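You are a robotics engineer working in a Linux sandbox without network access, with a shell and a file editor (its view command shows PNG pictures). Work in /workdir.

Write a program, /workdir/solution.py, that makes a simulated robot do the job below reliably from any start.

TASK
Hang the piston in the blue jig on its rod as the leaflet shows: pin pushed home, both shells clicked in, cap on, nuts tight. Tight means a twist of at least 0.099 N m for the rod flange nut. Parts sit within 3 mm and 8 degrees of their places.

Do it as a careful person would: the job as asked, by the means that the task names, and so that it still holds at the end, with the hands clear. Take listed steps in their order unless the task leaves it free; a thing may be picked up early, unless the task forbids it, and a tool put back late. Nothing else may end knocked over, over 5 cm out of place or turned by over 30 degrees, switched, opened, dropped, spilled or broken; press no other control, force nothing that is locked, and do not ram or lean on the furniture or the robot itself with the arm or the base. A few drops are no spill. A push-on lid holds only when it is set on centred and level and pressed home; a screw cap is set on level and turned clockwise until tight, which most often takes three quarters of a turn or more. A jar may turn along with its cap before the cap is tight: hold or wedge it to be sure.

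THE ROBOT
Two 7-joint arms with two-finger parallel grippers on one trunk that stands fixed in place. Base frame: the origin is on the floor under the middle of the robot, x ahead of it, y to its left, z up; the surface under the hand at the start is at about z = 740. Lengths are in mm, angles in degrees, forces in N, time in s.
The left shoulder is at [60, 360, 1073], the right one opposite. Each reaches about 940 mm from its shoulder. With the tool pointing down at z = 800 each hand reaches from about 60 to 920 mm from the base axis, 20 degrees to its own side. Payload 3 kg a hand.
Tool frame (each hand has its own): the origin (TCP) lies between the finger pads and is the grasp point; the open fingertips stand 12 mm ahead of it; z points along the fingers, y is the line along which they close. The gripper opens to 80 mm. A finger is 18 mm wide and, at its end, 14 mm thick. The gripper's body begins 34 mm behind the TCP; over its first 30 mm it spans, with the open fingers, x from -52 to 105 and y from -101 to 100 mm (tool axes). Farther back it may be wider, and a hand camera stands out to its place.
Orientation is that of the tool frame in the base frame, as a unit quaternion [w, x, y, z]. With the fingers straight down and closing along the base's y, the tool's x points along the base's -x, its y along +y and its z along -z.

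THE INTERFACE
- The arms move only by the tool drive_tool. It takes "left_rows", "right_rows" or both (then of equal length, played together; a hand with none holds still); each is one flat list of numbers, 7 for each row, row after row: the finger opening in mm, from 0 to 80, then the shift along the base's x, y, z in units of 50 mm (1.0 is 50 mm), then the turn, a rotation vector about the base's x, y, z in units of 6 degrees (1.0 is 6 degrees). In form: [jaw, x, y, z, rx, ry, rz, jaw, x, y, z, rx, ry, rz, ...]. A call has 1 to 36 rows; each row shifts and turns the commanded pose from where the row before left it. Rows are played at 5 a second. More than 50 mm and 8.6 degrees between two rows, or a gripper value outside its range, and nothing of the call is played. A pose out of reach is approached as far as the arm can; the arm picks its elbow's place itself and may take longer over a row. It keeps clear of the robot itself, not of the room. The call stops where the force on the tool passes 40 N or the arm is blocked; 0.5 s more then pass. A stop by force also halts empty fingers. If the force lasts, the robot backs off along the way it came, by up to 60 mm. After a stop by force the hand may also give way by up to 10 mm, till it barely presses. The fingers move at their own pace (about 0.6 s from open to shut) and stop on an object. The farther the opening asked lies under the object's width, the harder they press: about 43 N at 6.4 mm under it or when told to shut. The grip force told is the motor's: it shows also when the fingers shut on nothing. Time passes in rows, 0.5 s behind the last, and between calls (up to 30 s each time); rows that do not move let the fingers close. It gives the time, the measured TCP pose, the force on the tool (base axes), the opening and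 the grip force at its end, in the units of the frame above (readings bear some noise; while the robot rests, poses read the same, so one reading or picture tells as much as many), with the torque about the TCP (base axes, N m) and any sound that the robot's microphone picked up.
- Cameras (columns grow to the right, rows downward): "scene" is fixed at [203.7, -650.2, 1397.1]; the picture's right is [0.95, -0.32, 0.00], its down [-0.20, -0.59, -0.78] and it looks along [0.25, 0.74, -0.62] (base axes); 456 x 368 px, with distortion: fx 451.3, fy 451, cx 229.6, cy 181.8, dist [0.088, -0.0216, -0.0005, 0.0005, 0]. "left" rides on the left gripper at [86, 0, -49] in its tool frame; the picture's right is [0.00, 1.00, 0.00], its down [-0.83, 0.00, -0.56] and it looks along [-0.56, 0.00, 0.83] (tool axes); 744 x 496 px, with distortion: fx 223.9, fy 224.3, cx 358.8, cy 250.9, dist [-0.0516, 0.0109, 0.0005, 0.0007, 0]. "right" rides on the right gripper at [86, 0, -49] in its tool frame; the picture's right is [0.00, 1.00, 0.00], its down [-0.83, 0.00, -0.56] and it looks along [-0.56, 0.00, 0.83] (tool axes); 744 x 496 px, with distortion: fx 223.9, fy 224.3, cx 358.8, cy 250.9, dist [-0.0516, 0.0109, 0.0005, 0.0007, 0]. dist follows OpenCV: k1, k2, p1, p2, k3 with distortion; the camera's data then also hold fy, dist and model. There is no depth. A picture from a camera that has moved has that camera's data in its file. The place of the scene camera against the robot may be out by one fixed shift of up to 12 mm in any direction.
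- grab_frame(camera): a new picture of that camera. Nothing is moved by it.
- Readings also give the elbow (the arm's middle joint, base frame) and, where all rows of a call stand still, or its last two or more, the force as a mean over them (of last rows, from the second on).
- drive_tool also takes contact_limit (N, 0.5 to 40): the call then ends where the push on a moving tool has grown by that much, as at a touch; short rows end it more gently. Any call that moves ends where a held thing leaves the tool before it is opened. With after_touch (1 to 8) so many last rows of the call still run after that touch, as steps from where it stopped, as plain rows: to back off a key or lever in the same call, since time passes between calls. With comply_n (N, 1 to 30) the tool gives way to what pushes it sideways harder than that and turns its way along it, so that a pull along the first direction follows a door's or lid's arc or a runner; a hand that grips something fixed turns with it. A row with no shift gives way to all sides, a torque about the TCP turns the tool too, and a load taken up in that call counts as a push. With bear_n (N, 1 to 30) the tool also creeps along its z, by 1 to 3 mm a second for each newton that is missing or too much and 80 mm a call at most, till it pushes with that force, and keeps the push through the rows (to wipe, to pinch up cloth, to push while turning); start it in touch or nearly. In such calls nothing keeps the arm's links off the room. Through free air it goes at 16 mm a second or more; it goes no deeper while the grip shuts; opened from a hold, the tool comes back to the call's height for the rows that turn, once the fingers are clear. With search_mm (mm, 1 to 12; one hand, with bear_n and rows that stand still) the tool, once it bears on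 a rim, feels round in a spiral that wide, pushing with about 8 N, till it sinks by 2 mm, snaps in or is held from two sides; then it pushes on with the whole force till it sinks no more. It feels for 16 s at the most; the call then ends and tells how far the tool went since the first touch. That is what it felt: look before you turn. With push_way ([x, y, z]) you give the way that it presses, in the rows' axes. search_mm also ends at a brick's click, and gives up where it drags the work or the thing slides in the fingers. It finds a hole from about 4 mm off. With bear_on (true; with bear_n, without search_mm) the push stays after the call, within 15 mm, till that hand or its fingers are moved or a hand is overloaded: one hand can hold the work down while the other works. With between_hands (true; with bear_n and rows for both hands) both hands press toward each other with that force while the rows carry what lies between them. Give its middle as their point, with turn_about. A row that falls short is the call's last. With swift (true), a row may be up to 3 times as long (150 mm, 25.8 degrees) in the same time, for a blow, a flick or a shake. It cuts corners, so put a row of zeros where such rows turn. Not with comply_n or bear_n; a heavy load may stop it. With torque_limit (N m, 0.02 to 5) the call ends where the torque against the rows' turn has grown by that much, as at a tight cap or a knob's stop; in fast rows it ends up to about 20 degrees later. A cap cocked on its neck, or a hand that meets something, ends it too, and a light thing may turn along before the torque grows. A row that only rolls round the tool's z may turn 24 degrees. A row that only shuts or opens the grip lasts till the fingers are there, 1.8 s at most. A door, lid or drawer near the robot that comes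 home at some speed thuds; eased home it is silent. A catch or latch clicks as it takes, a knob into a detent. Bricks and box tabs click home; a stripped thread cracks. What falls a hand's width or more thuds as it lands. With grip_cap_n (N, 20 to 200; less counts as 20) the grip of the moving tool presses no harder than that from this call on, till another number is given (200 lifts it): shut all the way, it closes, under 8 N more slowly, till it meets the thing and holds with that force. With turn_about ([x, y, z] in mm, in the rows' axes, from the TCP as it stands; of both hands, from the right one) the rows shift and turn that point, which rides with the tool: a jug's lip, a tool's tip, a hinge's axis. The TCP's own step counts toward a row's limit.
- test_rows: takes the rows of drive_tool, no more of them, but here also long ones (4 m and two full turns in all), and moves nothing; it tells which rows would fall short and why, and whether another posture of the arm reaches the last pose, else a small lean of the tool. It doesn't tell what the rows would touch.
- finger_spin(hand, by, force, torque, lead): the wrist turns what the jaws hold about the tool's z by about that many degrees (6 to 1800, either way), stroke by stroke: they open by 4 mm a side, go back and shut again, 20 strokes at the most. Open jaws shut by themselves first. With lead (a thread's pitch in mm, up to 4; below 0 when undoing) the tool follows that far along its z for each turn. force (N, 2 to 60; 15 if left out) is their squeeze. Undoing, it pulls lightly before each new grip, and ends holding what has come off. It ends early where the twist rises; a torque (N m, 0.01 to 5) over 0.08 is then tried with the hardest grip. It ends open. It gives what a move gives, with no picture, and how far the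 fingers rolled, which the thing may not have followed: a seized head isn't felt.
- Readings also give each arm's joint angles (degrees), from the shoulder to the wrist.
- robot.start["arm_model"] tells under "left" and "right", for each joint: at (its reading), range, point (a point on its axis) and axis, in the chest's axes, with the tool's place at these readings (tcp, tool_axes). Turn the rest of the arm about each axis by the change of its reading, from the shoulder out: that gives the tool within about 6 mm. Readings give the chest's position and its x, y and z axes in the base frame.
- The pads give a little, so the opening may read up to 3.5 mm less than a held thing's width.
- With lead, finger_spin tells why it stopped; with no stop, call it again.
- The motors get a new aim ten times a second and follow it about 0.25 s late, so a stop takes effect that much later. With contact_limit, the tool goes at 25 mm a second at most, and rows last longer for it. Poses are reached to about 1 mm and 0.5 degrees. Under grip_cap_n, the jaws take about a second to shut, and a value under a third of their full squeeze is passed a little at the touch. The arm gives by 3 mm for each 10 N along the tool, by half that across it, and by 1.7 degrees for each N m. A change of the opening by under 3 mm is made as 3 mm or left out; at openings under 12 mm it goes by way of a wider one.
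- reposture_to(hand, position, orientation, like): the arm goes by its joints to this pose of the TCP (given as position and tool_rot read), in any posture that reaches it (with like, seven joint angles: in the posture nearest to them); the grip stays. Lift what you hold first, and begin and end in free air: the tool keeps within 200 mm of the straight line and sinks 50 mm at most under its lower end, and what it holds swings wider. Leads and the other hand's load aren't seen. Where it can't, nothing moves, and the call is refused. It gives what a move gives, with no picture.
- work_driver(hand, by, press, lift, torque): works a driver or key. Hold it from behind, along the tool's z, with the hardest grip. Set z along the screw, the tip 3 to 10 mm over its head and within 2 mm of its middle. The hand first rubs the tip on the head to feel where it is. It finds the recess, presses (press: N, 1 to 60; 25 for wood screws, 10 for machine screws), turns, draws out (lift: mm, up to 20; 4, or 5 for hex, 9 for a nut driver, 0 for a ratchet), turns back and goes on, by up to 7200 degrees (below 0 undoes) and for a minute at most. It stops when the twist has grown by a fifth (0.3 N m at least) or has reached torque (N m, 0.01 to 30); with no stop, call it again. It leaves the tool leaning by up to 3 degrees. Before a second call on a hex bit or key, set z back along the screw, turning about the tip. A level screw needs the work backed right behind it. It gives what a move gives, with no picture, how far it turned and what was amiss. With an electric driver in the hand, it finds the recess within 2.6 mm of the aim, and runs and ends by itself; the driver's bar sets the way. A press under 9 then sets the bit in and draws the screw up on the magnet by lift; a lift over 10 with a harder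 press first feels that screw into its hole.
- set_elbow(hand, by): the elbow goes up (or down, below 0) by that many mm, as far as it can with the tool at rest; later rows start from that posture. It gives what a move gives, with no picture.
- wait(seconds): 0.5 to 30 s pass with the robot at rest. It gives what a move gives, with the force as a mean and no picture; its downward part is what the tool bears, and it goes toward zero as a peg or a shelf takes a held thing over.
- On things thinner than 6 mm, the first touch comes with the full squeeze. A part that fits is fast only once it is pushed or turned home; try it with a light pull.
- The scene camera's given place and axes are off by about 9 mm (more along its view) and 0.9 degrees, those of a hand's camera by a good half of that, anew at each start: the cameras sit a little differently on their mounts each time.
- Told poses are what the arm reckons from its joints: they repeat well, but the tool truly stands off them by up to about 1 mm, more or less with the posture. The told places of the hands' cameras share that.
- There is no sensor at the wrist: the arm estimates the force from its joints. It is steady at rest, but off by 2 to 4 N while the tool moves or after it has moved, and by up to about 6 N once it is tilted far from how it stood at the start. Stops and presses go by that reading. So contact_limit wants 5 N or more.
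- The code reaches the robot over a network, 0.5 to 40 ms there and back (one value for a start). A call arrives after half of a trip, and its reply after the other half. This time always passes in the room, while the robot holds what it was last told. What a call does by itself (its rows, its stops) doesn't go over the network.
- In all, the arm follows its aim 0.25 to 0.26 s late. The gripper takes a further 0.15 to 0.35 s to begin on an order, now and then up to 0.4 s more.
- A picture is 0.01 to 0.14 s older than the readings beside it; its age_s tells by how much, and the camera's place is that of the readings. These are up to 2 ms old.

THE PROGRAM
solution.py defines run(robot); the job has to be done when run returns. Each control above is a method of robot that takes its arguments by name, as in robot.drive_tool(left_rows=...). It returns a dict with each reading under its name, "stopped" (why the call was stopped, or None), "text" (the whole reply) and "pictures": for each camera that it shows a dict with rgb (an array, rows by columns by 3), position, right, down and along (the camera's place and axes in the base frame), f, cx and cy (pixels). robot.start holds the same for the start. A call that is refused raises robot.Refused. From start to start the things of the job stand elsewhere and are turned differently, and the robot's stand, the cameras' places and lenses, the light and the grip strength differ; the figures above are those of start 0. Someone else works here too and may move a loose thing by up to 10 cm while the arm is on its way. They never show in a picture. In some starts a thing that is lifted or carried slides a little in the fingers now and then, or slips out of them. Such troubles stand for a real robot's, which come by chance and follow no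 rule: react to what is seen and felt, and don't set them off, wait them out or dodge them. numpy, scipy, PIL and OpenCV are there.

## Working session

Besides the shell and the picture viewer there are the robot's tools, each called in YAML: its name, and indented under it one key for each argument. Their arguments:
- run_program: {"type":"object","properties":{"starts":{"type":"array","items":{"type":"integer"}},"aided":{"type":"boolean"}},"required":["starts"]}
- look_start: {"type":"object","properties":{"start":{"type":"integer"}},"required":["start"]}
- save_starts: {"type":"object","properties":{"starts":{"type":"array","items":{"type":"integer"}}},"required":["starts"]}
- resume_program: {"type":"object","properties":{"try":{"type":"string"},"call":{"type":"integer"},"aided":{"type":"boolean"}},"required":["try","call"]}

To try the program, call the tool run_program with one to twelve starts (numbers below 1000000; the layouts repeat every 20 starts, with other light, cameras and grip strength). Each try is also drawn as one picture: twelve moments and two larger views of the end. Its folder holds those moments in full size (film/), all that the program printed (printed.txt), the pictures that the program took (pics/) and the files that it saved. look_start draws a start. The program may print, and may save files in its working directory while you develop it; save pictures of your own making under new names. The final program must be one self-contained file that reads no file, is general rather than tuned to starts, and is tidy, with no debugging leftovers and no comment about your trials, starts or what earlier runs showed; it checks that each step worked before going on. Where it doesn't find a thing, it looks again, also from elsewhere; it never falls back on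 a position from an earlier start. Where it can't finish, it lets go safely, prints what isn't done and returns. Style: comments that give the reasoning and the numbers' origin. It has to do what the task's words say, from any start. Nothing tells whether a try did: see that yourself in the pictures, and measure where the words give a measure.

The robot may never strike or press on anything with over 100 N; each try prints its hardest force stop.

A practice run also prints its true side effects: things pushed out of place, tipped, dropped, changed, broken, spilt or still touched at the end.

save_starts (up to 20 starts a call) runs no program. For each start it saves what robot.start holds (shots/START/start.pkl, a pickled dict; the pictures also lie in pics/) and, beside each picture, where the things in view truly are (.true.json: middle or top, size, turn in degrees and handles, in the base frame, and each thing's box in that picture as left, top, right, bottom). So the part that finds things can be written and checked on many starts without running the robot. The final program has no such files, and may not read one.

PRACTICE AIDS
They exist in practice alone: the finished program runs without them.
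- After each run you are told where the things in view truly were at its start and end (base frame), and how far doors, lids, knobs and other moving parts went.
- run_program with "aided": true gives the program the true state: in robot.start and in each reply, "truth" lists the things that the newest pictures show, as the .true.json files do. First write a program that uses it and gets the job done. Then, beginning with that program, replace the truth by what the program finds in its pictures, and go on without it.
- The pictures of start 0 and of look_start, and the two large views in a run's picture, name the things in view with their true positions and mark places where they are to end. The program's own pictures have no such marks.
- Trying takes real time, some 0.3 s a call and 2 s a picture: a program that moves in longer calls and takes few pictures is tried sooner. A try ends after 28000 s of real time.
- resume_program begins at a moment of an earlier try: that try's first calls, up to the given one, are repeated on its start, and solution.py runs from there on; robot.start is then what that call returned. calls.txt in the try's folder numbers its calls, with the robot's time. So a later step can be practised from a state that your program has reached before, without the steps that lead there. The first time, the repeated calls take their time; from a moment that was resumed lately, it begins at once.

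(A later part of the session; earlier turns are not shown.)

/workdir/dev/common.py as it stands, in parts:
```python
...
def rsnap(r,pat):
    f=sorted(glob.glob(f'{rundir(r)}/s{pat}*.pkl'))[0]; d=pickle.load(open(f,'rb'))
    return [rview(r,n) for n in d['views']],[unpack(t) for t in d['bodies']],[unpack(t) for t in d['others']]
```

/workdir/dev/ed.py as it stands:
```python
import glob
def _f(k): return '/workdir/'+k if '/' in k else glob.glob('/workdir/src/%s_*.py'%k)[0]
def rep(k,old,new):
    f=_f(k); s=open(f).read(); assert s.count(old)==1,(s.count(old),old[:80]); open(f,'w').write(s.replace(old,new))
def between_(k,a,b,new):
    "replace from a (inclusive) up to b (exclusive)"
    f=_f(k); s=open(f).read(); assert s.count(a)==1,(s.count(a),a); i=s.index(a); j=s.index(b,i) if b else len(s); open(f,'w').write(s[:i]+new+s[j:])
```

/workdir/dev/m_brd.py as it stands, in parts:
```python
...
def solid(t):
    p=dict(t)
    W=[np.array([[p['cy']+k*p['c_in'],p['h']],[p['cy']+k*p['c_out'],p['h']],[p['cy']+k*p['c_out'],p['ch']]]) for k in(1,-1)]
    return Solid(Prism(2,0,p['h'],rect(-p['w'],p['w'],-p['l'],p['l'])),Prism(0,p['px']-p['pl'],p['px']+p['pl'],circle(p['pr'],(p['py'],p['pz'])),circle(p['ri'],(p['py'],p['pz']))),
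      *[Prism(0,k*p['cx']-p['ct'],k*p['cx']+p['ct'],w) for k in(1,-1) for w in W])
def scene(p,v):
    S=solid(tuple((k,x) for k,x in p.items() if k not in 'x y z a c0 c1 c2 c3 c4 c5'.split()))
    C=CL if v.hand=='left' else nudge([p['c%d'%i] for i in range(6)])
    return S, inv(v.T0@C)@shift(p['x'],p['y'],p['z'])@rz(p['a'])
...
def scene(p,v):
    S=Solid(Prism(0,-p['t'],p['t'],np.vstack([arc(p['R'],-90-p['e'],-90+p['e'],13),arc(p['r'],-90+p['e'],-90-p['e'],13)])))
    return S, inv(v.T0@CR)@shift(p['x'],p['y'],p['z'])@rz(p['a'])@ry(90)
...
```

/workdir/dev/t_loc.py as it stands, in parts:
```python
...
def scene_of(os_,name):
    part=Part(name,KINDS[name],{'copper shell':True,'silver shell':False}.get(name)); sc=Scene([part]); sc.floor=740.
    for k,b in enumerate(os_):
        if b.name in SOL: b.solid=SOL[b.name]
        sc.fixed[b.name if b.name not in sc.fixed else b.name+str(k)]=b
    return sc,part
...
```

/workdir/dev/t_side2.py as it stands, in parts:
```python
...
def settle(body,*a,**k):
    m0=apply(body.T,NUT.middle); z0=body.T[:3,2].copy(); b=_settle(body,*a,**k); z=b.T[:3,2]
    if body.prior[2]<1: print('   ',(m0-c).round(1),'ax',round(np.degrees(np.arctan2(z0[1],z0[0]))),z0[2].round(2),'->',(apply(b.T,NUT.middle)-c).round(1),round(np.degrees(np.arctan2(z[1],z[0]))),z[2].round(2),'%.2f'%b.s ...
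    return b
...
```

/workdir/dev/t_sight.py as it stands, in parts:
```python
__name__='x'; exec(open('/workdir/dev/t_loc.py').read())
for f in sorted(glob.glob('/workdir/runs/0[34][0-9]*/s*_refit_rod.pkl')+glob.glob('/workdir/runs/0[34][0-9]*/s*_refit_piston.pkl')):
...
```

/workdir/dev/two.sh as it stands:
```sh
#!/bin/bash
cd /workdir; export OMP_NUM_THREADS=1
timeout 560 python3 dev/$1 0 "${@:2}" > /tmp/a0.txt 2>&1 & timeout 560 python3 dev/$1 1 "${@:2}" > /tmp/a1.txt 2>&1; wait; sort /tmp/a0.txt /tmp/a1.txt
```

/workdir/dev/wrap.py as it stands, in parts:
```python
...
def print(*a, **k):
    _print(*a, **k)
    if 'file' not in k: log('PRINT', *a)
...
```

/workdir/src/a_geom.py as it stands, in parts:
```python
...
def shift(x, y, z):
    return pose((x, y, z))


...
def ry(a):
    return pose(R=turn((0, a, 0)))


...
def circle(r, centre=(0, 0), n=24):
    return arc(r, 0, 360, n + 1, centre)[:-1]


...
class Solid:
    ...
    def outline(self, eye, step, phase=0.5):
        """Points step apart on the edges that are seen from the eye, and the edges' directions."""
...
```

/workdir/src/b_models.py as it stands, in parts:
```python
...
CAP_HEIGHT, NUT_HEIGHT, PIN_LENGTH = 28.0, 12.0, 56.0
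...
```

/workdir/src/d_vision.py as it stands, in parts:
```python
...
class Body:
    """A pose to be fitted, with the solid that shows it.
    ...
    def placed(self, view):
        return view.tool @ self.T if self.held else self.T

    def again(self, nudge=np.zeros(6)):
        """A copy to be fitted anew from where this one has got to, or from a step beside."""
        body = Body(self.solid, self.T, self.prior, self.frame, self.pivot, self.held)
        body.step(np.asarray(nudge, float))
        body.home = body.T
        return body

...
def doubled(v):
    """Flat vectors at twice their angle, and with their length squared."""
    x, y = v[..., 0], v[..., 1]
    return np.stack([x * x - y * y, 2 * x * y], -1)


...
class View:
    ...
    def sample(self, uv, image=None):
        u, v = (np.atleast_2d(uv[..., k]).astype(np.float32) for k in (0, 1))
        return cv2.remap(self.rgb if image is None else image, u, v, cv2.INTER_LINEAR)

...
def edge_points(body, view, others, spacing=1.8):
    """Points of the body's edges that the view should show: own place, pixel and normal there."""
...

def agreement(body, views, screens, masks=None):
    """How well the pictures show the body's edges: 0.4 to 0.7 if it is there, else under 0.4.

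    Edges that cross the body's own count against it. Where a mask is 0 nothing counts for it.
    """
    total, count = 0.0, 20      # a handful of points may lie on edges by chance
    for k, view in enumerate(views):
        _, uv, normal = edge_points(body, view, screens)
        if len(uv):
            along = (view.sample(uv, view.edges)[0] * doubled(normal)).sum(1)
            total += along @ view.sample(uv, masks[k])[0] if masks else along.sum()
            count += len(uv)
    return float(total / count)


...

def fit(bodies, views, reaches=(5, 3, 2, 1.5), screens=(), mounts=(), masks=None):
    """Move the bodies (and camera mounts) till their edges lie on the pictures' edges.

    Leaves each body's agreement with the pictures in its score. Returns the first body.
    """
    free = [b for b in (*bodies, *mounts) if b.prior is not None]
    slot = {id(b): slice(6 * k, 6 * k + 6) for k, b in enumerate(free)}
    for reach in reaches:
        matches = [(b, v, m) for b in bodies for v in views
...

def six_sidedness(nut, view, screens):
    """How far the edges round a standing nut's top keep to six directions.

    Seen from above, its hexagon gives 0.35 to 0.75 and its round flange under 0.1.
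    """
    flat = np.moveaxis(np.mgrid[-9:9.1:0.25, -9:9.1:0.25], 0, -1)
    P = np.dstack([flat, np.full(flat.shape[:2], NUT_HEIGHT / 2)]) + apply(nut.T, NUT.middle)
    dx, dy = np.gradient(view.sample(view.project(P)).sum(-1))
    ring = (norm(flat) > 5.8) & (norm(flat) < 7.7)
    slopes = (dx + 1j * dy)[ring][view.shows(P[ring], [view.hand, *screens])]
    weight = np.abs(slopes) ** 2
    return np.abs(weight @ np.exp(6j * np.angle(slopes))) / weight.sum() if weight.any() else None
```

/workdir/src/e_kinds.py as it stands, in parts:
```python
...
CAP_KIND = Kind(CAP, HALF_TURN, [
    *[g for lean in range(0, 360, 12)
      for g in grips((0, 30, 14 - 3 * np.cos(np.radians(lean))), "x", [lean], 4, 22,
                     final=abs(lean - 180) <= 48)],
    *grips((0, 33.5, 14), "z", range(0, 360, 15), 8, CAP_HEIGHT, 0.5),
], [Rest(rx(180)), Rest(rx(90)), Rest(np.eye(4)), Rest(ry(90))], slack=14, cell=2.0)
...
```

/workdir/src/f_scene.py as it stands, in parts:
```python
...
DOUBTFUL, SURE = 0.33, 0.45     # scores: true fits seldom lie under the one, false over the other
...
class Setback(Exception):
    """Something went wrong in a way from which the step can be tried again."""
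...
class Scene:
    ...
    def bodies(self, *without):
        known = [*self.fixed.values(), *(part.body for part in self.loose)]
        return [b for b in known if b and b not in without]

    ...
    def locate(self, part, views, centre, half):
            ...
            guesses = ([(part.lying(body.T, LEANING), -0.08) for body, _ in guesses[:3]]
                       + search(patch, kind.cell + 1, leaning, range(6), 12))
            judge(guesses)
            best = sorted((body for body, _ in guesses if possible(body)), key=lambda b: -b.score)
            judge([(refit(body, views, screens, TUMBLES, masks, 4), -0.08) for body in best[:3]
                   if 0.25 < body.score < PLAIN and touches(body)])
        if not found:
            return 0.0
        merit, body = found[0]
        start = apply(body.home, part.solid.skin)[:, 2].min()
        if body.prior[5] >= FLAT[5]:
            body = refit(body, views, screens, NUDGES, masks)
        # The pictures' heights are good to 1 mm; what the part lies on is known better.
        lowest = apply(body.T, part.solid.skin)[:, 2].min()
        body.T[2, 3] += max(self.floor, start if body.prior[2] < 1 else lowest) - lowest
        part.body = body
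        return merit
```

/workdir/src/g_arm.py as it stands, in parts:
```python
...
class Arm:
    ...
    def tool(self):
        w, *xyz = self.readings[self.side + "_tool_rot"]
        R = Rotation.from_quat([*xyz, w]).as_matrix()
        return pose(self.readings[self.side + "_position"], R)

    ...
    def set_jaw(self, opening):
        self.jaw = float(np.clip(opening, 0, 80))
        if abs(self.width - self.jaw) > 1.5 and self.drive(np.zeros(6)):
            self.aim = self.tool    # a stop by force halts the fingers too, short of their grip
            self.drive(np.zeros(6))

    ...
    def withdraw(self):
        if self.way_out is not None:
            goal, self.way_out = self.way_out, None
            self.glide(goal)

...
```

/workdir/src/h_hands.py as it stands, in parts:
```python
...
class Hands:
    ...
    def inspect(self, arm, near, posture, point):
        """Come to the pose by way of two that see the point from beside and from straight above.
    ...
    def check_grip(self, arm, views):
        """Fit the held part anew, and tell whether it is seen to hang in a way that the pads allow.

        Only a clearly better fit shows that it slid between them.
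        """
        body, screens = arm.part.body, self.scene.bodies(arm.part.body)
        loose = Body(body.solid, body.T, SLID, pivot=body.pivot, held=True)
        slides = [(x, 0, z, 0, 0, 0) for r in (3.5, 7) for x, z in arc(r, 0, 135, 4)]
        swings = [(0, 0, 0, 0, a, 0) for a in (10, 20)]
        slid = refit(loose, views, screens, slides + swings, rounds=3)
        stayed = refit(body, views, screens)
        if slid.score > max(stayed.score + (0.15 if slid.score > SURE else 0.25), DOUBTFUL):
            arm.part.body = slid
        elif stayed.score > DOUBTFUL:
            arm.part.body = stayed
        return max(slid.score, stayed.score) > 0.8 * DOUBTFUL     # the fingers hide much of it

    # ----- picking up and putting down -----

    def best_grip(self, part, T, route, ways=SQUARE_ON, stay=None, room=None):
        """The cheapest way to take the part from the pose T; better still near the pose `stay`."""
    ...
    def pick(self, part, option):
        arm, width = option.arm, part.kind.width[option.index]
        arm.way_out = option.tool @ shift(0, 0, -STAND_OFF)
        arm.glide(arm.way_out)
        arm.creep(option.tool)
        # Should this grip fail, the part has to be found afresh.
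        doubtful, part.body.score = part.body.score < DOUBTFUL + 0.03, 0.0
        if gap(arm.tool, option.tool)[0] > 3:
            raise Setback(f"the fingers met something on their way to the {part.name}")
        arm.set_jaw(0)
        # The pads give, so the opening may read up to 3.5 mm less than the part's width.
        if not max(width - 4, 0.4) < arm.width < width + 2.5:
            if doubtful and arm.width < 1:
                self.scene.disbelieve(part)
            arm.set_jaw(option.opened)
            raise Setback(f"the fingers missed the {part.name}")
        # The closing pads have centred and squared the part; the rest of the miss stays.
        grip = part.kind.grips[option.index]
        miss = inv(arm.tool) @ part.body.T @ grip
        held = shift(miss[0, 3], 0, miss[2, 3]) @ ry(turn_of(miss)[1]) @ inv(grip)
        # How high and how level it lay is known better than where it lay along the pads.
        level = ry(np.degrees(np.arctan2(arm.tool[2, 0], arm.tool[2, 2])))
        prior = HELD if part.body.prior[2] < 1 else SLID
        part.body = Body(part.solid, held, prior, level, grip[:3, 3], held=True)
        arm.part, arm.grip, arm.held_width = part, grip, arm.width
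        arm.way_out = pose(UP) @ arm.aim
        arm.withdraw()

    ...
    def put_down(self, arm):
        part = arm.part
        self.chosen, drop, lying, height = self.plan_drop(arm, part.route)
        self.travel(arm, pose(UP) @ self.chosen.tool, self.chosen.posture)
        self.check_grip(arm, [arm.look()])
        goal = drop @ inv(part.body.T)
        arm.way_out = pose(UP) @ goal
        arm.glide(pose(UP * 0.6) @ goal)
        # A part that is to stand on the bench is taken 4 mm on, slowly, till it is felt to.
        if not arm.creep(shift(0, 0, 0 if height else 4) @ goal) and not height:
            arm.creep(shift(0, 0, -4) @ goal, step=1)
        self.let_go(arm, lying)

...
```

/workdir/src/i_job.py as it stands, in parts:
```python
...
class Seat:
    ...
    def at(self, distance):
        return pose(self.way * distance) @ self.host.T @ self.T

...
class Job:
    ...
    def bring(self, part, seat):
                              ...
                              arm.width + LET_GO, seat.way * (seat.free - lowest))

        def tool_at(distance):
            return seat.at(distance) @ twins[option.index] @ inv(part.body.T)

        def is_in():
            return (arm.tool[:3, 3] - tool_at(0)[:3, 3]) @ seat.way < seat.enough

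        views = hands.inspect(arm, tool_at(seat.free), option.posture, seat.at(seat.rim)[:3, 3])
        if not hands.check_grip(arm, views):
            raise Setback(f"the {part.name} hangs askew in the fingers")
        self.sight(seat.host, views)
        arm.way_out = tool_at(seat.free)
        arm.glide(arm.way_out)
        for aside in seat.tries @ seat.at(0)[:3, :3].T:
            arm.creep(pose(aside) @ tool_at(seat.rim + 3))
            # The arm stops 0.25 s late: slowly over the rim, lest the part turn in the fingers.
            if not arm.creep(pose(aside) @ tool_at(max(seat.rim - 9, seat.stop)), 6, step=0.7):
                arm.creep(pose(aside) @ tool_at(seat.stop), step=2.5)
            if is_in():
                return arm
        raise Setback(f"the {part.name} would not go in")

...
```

```bash
cd /workdir && cat > dev/t_flip.py <<'EOF'
__name__='x'; exec(open('/workdir/dev/t_loc.py').read())
FLIP=shift(0,0,CAP_HEIGHT)@ry(180)
def ev(body,views,screens):
    tot=0;cnt=0
    for v in views:
        _,uv,n=edge_points(body,v,screens)
        if len(uv): tot+=(v.sample(uv,v.edges)[0]*doubled(n)).sum(); cnt+=len(uv)
    return tot,cnt
def own(body,other,views,screens):
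    al=[]
    for v in views:
        _,uv,n=edge_points(body,v,screens); _,uo,no=edge_points(other,v,screens,0.9)
        if len(uv) and len(uo):
            far=cKDTree(uo).query(uv)[0]>2
            al+=list((v.sample(uv,v.edges)[0]*doubled(n)).sum(1)[far])
    return np.sum(al)/(len(al)+5),len(al)
fs=sorted(glob.glob('/workdir/runs/04[126]*/s*_loc_cap.pkl')+glob.glob('/workdir/runs/04[126]*/s*_refit_cap_held.pkl')+glob.glob('/workdir/runs/03[89]*/s*_loc_cap.pkl'))
for f in fs[int(sys.argv[1])::2]:
    r=f.split('/')[-2]; tag=f.split('/')[-1][1:-4]
    vs,bs,os_=rsnap(r,tag)
    if not bs: continue
    b=bs[0]; screens=[o for o in os_ if o.name!='cap']
    a=settle(b.again(),vs,screens); 
    o=Body(b.solid,a.T@FLIP,held=b.held)
    (ta,ca),(tb,cb)=ev(a,vs,screens),ev(o,vs,screens)
    oa,ob=own(a,o,vs,screens),own(o,a,vs,screens)
    print('%+.2f'%(oa[0]-ob[0]),r[:3]+r[9:],tag[:3],'held'*b.held,len(vs),'up',a.placed(vs[-1])[2,:3].round(1),'shell'*(len(b.solid.prisms)>1),'mean %.2f %.2f'%(ta/(ca+20),tb/(cb+20)),'sum %+.3f'%(((ta-.25*ca)-(tb-.25*cb))/(ca+1)),'own %.2f/%d %.2f/%d'%(*oa,*ob),flush=True)
EOF
dev/two.sh t_flip.py > /tmp/flip.txt; wc -l /tmp/flip.txt; sort -g /tmp/flip.txt | head -40
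```

```text
275 /tmp/flip.txt
-0.42 04689 075 held 2 up [-0.  0.  1.] shell mean 0.32 0.43 sum -0.253 own -0.00/280 0.41/1010
-0.34 04277 142  3 up [-0.  0.  1.] shell mean 0.57 0.58 sum -0.254 own 0.20/54 0.53/501
-0.30 04689 073  2 up [-0. -0.  1.] shell mean 0.46 0.49 sum -0.276 own 0.18/130 0.48/745
-0.22 04277 144  2 up [0. 0. 1.] shell mean 0.53 0.54 sum -0.291 own 0.24/121 0.46/709
-0.19 04687 067 held 2 up [-0. -0.  1.] shell mean 0.54 0.47 sum -0.067 own 0.00/0 0.19/86
-0.14 04689 071  3 up [-0. -0.  1.] shell mean 0.61 0.54 sum -0.154 own 0.28/78 0.42/557
-0.08 03967 065  2 up [-0.  1.  0.] shell mean 0.61 0.47 sum +0.035 own 0.00/0 0.08/64
-0.07 04280 077 held 2 up [0. 0. 1.] shell mean 0.69 0.46 sum +0.086 own 0.00/0 0.07/176
-0.06 04277 162 held 2 up [-0.  0.  1.] shell mean 0.67 0.45 sum +0.091 own 0.00/0 0.06/198
-0.06 04685 071 held 2 up [0. 0. 1.] shell mean 0.68 0.45 sum +0.112 own 0.00/0 0.06/204
-0.04 03954 068  2 up [-0.  1. -0.] shell mean 0.45 0.35 sum +0.056 own 0.00/0 0.04/84
-0.04 04186 059 held 2 up [0. 0. 1.] shell mean 0.68 0.47 sum +0.057 own 0.00/0 0.04/182
-0.04 04279 055 held 2 up [0. 0. 1.] shell mean 0.66 0.43 sum +0.108 own 0.00/0 0.04/204
+0.00 03957 061  2 up [-0.  1.  0.] shell mean 0.69 0.68 sum +0.004 own 0.00/0 0.00/0
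+0.00 03962 059  2 up [0. 1. 0.] shell mean 0.60 0.58 sum +0.023 own 0.00/0 0.00/0
+0.00 03964 054  2 up [0. 1. 0.] shell mean 0.42 0.41 sum +0.015 own 0.00/0 0.00/0
+0.00 04170 053  2 up [ 0.  1. -0.] shell mean 0.61 0.61 sum +0.007 own 0.00/0 0.00/0
+0.00 04173 062  2 up [-0.  1.  0.] shell mean 0.50 0.51 sum -0.005 own 0.00/0 0.00/0
+0.00 04277 134  2 up [0. 1. 0.] shell mean 0.65 0.65 sum -0.001 own 0.00/0 0.00/0
+0.00 04278 187  2 up [-0.  1.  0.] shell mean 0.54 0.54 sum -0.002 own 0.00/0 0.00/0
+0.00 04284 054  2 up [0. 1. 0.] shell mean 0.39 0.39 sum -0.000 own 0.00/0 0.00/0
+0.00 04682 057  2 up [-0.  1.  0.] shell mean 0.47 0.47 sum +0.003 own 0.00/0 0.00/0
+0.00 04687 068 held 1 up [-0.  1. -0.] shell mean 0.75 0.73 sum +0.167 own 0.00/0 0.00/0
+0.01 04681 054 held 2 up [-0.  0.  1.] shell mean 0.66 0.41 sum +0.141 own 0.00/0 -0.01/194
+0.04 04171 066 held 2 up [-0.  0.  1.] shell mean 0.53 0.32 sum +0.170 own 0.00/0 -0.04/212
+0.14 03965 088  2 up [ 0.  0. -1.] shell mean 0.51 0.55 sum +0.103 own 0.45/556 0.31/99
+0.24 04277 147  3 up [ 0. -0. -1.] shell mean 0.57 0.58 sum +0.135 own 0.52/632 0.28/76
+0.27 04166 056  2 up [-0.  0. -1.] shell mean 0.60 0.57 sum +0.176 own 0.54/482 0.28/66
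+0.31 03856 085  2 up [-0.  0. -1.] shell mean 0.60 0.57 sum +0.174 own 0.53/528 0.21/101
+0.31 04687 044  2 up [-0. -0. -1.]  mean 0.54 0.49 sum +0.097 own 0.57/194 0.27/80
+0.32 04682 054  2 up [-0. -0. -1.] shell mean 0.54 0.49 sum +0.164 own 0.48/393 0.16/78
+0.34 03954 061  2 up [ 0.  0. -1.] shell mean 0.57 0.51 sum +0.184 own 0.54/665 0.20/112
+0.35 04674 074  2 up [-0.  0. -1.] shell mean 0.53 0.46 sum +0.181 own 0.53/687 0.18/121
+0.36 03856 080  2 up [-0. -0. -1.] shell mean 0.62 0.58 sum +0.186 own 0.56/518 0.20/99
+0.36 04683 049  2 up [-0.  0. -1.] shell mean 0.60 0.57 sum +0.178 own 0.55/584 0.19/104
+0.37 03854 107  2 up [-0.  0. -1.]  mean 0.39 0.31 sum +0.088 own 0.35/301 -0.02/199
+0.37 03860 084  2 up [-0. -0. -1.]  mean 0.47 0.36 sum +0.133 own 0.53/260 0.16/148
+0.38 03957 055  3 up [ 0. -0. -1.] shell mean 0.48 0.40 sum +0.131 own 0.40/767 0.02/228
+0.38 03962 056  2 up [-0. -0. -1.] shell mean 0.56 0.50 sum +0.180 own 0.54/419 0.17/73
+0.38 04276 069  2 up [-0. -0. -1.] shell mean 0.62 0.56 sum +0.207 own 0.56/512 0.18/89
```

```bash
cd /workdir && python3 - <<'EOF'
exec(open('/workdir/dev/ed.py').read())
between_('d','def agreement(body, views, screens, masks=None):','def fit(bodies','''def support(body, view, screens):
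    """The pixels and normals of the body's edge points, and how well each is borne out.

    An edge that crosses the body's own counts against it.
    """
    _, uv, normal = edge_points(body, view, screens)
    edges = view.sample(uv, view.edges)[0] if len(uv) else uv
    return uv, normal, (edges * doubled(normal)).sum(1)


def agreement(body, views, screens, masks=None):
    """How well the pictures show the body's edges: 0.4 to 0.7 if it is there, else under 0.4.

    Where a mask is 0 nothing counts for it.
    """
    total, count = 0.0, 20      # a handful of points may lie on edges by chance
    for k, view in enumerate(views):
        uv, _, along = support(body, view, screens)
        total += along @ view.sample(uv, masks[k])[0] if masks and len(uv) else along.sum()
        count += len(uv)
    return float(total / count)


def weakest_side(body, views, screens):
    """The agreement of the edges that run in the worst direction: 0.15 to 0.6 if it is there.

    A long straight line, such as the bench's edge, can bear out one side of any outline.
    """
    total, count = 0.0, 1
    for view in views:
        _, normal, along = support(body, view, screens)
        weights = ((1 + doubled(normal) @ circle(1, n=24).T) / 2) ** 2
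        total += len(along) * (along @ weights / (weights.sum(0) + 3)).min()
        count += len(along)
    return total / count


''')
rep('d','''def six_sidedness(nut, view, screens):''','''def right_way_up(cap, views, screens):
    """The cap as it was fitted, or turned over if the pictures clearly speak for that.

    Its outline is the same either way, and its plain back may agree better on average than the
    faint edges of its bore. So the edges are added up, each by what it has over chance (0.25).
    The wrong way up then falls short by 0.15 to 0.3 a point.
    """
    over = Body(cap.solid, cap.T @ shift(0, 0, CAP_HEIGHT) @ ry(180), cap.prior, cap.frame,
                cap.pivot)
    own, other = (np.concatenate([support(body, view, screens)[2] for view in views]) - 0.25
                  for body in (cap, over))
    return settle(over, views, screens) if other.sum() - own.sum() > 0.07 * len(own) else cap


def six_sidedness(nut, view, screens):''')
rep('f','''        merit, body = found[0]
''','''        merit, body = found[0]
        if kind is CAP_KIND:
            body = right_way_up(body, views, screens)
''')
between_('i','''        def is_in():''','''        views = hands.inspect(arm, tool_at(seat.free)''','')
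rep('i','''        for aside in seat.tries @ seat.at(0)[:3, :3].T:
''','''        sag = 0
        for aside in seat.tries @ seat.at(0)[:3, :3].T:
''')
rep('i','''            if is_in():
                return arm
''','''            out = (arm.tool[:3, 3] - tool_at(0)[:3, 3]) @ seat.way
            # A stop short of the rim shows that the part hangs that much lower in the fingers.
            sag = np.clip(out - seat.rim, sag, 2)
            if out < seat.enough + sag:
                return arm
''')
rep('i','''        arm.set_jaw(0)
        arm.set_jaw(40)
        arm.withdraw()
        rod.T = rod.T @ back
''','''        arm.set_jaw(0)
        width = arm.width
        arm.set_jaw(40)
        arm.withdraw()
        if not 19 < width < 23.5:       # the cap is 22 mm thick
            raise Setback("the cap's back did not lie flat between the fingers")
        rod.T = rod.T @ back
''')
EOF
awk 'length>100' src/*.py; python3 dev/unused.py
cat > dev/t_flip2.py <<'EOF'
__name__='x'; exec(open('/workdir/dev/t_loc.py').read())
fs=sorted(glob.glob('/workdir/runs/04[126]*/s*_loc_cap.pkl')+glob.glob('/workdir/runs/03[6-9]*/s*_loc_cap.pkl'))
n=0
for f in fs[int(sys.argv[1])::2]:
    r=f.split('/')[-2]; tag=f.split('/')[-1][1:-4]
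    vs,bs,os_=rsnap(r,tag)
    if not bs: continue
    b=bs[0]; screens=[o for o in os_ if o.name!='cap']; n+=1
    o=right_way_up(b,vs,screens)
    if o is not b: print('FLIPPED',r,tag,len(vs),b.T[2,:3].round(1),'->',o.T[2,:3].round(1),'%.2f'%o.score,flush=True)
    # the other way: would a wrong fit be set right?
    w=settle(Body(b.solid,b.T@shift(0,0,CAP_HEIGHT)@ry(180),b.prior,b.frame,b.pivot),vs,screens); a=settle(b.again(),vs,screens)
    if o is b and w.score>a.score-0.08 and right_way_up(w,vs,screens) is w: print('not told apart',r,tag,len(vs),b.T[2,:3].round(1),'%.2f vs %.2f'%(a.score,w.score),flush=True)
print('n',n)
EOF
dev/two.sh t_flip2.py
```

```text
never read: ['_', '__init__']
undefined: set()
FLIPPED 042_start77 142_loc_cap 3 [-0.  0.  1.] -> [ 0.  0. -1.] 0.60
FLIPPED 042_start77 144_loc_cap 2 [0. 0. 1.] -> [-0.  0. -1.] 0.59
FLIPPED 046_start89 071_loc_cap 3 [-0. -0.  1.] -> [ 0. -0. -1.] 0.55
FLIPPED 046_start89 073_loc_cap 2 [-0. -0.  1.] -> [ 0. -0. -1.] 0.54
n 131
n 132
not told apart 036_start44 054_loc_cap 2 [0. 1. 0.] 0.64 vs 0.62
not told apart 037_start53 060_loc_cap 2 [-0.  1. -0.] 0.51 vs 0.50
not told apart 037_start58 056_loc_cap 2 [-0.  1. -0.] 0.66 vs 0.65
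not told apart 039_start57 061_loc_cap 2 [-0.  1.  0.] 0.69 vs 0.68
not told apart 039_start62 059_loc_cap 2 [0. 1. 0.] 0.64 vs 0.64
not told apart 039_start64 054_loc_cap 2 [0. 1. 0.] 0.44 vs 0.45
not told apart 041_start70 053_loc_cap 2 [ 0.  1. -0.] 0.64 vs 0.64
not told apart 041_start73 062_loc_cap 2 [-0.  1.  0.] 0.53 vs 0.51
not told apart 042_start77 134_loc_cap 2 [0. 1. 0.] 0.67 vs 0.66
not told apart 042_start78 187_loc_cap 2 [-0.  1.  0.] 0.55 vs 0.55
not told apart 042_start84 054_loc_cap 2 [ 0.  1. -0.] 0.47 vs 0.45
not told apart 046_start82 057_loc_cap 2 [-0.  1.  0.] 0.49 vs 0.48
```

```bash
cd /workdir && python3 - <<'EOF'
exec(open('/workdir/dev/ed.py').read())
rep('d','''    over = Body(cap.solid, cap.T @ shift(0, 0, CAP_HEIGHT) @ ry(180), cap.prior, cap.frame,
                cap.pivot)
''','''    over = copy(cap)
    over.T = over.home = cap.T @ shift(0, 0, CAP_HEIGHT) @ ry(180)
''')
rep('h','''        body, screens = arm.part.body, self.scene.bodies(arm.part.body)
        loose =''','''        part = arm.part
        body, screens = part.body, self.scene.bodies(part.body)
        loose =''')
rep('h','''            arm.part.body = slid
        elif stayed.score > DOUBTFUL:
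            arm.part.body = stayed
''','''            part.body = slid
        elif stayed.score > DOUBTFUL:
            part.body = stayed
        if part.kind is CAP_KIND:
            body, part.body = part.body, right_way_up(part.body, views, screens)
            if part.body is not body:
                raise Setback("the cap is held the other way up")
''')
EOF
cat > dev/t_flip3.py <<'EOF'
__name__='x'; exec(open('/workdir/dev/t_loc.py').read())
from types import SimpleNamespace as NS
fs=sorted(glob.glob('/workdir/runs/04[126]*/s*_refit_cap_held.pkl')+glob.glob('/workdir/runs/03[89]*/s*_refit_cap_held.pkl'))
n=0
for f in fs[int(sys.argv[1])::2]:
    r=f.split('/')[-2]; tag=f.split('/')[-1][1:-4]
    vs,bs,os_=rsnap(r,tag); sc,part=scene_of([o for o in os_ if o.name!='cap'],'cap'); part.body=bs[1]; n+=1
    try: ok=Hands.check_grip(NS(scene=sc),NS(part=part),vs)
    except Setback as e: print(r,tag,len(vs),e,'%.2f'%part.body.score,flush=True)
print('n',n)
EOF
dev/two.sh t_flip3.py
```

```text
046_start87 067_refit_cap_held 2 the cap is held the other way up 0.79
046_start88 055_refit_cap_held 2 the cap is held the other way up 0.74
046_start89 075_refit_cap_held 2 the cap is held the other way up 0.45
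n 50
n 50
```

```bash
cd /workdir && L=runs/046_start87/log.txt; n=$(grep -n 'CHOSE to fit the cap' $L | head -1 | cut -d: -f1); sed -n "$((n)),$((n+36))p" $L | grep -v repos | cut -c1-170; grep -B6 -A3 'no longer' $L | cut -c1-170
```

```text
 CHOSE to fit the cap: left #0 cost 1.7 [501.3, 31.8, 915.4] tilt 24 yaw -90 
 #380 t612 l drive [533.5, 204.7, 980.0] w 22.1 F [2.6, -0.2, -1.6] J [25, 37, 4, 86, -24, 120, -20]    
 #386 t620 l drive [481.2, 24.4, 976.6] w 22.1 F [-0.4, 0.1, -0.3] J [36, 0, 4, 143, 18, 14, -27]    
 view 66
 #388 t621 l drive [481.1, 25.1, 990.9] w 22.1 F [0.7, 0.0, -1.7] J [36, -2, 4, 143, 16, 16, -26]    
 #390 t624 l drive [501.7, 31.9, 967.1] w 22.1 F [0.6, -0.9, -1.3] J [34, 4, 0, 133, 37, 34, -86]    
 view 67
 slid? 0.77 [-7.3, -0.0, 6.6] 22.0
 refit cap held score 0.58 moved [-0.4, -0.0, -0.6] [-0.0, -0.0, -0.0] at [501.7, 0.1, 961.2] TRUE-est [-0.7, -1.1, -1.2] tilt 180 yaw 0.0
 refit rod  score 0.63 moved [0.2, -0.2, 0.0] [0.1, -0.1, 0.2] at [501.3, 0.0, 851.5] TRUE-est [-0.3, -0.0, -0.5] tilt 0 yaw 0.0
 #392 t630 l drive [501.5, 41.2, 965.8] w 22.1 F [1.4, -2.4, -1.3] J [28, 4, 1, 135, 73, 41, -120]    
 #393 t631 l drive{'contact_limit': 8.0} [501.3, 41.2, 956.5] w 22.1 F [-0.4, -2.9, -0.3] J [28, 6, 1, 135, 74, 40, -122]    
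 #394 t636 l drive{'contact_limit': 6} [501.1, 40.9, 946.3] w 22.1 F [0.8, -4.4, 4.1] J [28, 7, 1, 135, 76, 40, -124]    
 #395 t637 l drive{'contact_limit': 8.0} [501.2, 41.0, 946.2] w 22.1 F [1.0, -2.9, 2.3] J [28, 7, 1, 135, 76, 40, -123]  stopped in row 3 (left hand): the force on the to
 #396 t638 l drive{'contact_limit': 8.0} [501.0, 41.5, 957.7] w 22.1 F [0.3, -1.9, -3.8] J [28, 5, 1, 135, 74, 40, -121]    
 #397 t642 l drive{'contact_limit': 6} [501.1, 41.1, 946.0] w 22.1 F [1.4, -4.7, 0.2] J [28, 7, 1, 135, 76, 40, -124]    
 #398 t643 l drive{'contact_limit': 8.0} [501.2, 41.1, 945.9] w 22.1 F [-0.4, -1.1, 0.1] J [28, 7, 1, 135, 76, 40, -123]  stopped in row 3 (left hand): the force on the t
 #399 t644 l drive{'contact_limit': 8.0} [501.4, 40.6, 958.3] w 22.1 F [0.2, -2.4, -3.0] J [28, 5, 1, 135, 74, 40, -121]    
 #400 t649 l drive{'contact_limit': 6} [501.5, 40.6, 946.0] w 22.1 F [-0.7, -1.2, -1.0] J [28, 7, 1, 135, 76, 40, -123]  stopped in row 18 (left hand): the force on the t
 #401 t650 l drive{'contact_limit': 8.0} [501.8, 42.0, 956.4] w 22.1 F [-0.7, -1.4, -3.9] J [28, 6, 1, 135, 74, 40, -122]    
 #402 t654 l drive{'contact_limit': 6} [502.0, 41.4, 947.0] w 22.1 F [-0.4, -2.1, -2.1] J [28, 7, 1, 135, 75, 40, -123]  stopped in row 17 (left hand): the force on the t
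 #403 t655 l drive{'contact_limit': 8.0} [500.3, 41.3, 956.4] w 22.1 F [0.3, -2.5, -3.4] J [28, 5, 1, 136, 74, 40, -122]    
 #404 t659 l drive{'contact_limit': 6} [500.7, 40.9, 946.0] w 22.1 F [-0.5, -2.2, 1.5] J [28, 7, 2, 135, 76, 40, -123]  stopped in row 18 (left hand): the force on the to
 #405 t660 l drive{'contact_limit': 8.0} [502.4, 41.7, 956.9] w 22.1 F [0.1, -2.5, -3.1] J [28, 6, 1, 135, 74, 40, -122]    
 #406 t664 l drive{'contact_limit': 6} [501.9, 40.6, 946.4] w 22.1 F [-1.7, -1.1, 2.0] J [28, 7, 2, 135, 76, 40, -123]  stopped in row 17 (left hand): the force on the to
 #407 t665 l drive{'contact_limit': 8.0} [500.5, 42.8, 956.6] w 22.1 F [0.4, -2.6, -2.5] J [27, 5, 2, 136, 74, 40, -122]    
 #408 t669 l drive{'contact_limit': 6} [501.3, 42.8, 948.1] w 22.1 F [0.4, -2.8, 0.6] J [27, 6, 2, 135, 75, 40, -123]  stopped in row 16 (left hand): the force on the to 
 #409 t670 l drive{'contact_limit': 8.0} [500.6, 39.8, 956.8] w 22.1 F [-1.0, -1.2, -3.3] J [27, 5, 2, 135, 74, 40, -122]    
 #410 t674 l drive{'contact_limit': 6} [500.9, 40.7, 946.0] w 22.1 F [0.3, -1.4, 1.7] J [27, 7, 2, 135, 76, 40, -123]  stopped in row 18 (left hand): the force on the to 
 #411 t676 l drive{'contact_limit': 8.0} [502.2, 42.1, 956.9] w 22.1 F [-1.2, -2.6, -2.6] J [27, 6, 2, 135, 74, 40, -122]    
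 #412 t680 l drive{'contact_limit': 6} [502.4, 41.1, 946.0] w 22.1 F [0.0, -1.5, 1.5] J [27, 7, 2, 135, 76, 40, -123]  stopped in row 18 (left hand): the force on the to 
  #222 t354 l drive [639.9, 17.5, 814.5] w 36.0 F [0.2, -0.8, 0.1] J [21, 48, 12, 84, -9, 61, 9]    
  view 38
  #224 t356 l drive [642.5, 45.3, 805.1] w 36.0 F [0.3, -1.2, -0.5] J [20, 45, 8, 91, 3, 54, 39]    
  view 39
  locate cap half (25, 25): NONE TRUE-est [23.5, 56.1, -0.0] tilt 0 yaw -77.0 (cpu 8s)
  locate cap half (130, 130): [625.0, 88.8, 754.0] up [0.0, -0.0, -1.0] score 0.44  TRUE-est [2.0, 2.2, -0.0] tilt 0 yaw -77.0 (cpu 15s)
PRINT Setback: the cap is no longer where it was seen
=== fit_silver
 LOOK_AROUND
  #226 t380 l drive [642.4, 45.3, 804.7] w 79.9 F [0.3, -2.2, -0.5] J [20, 45, 8, 91, 3, 54, 39]    
```

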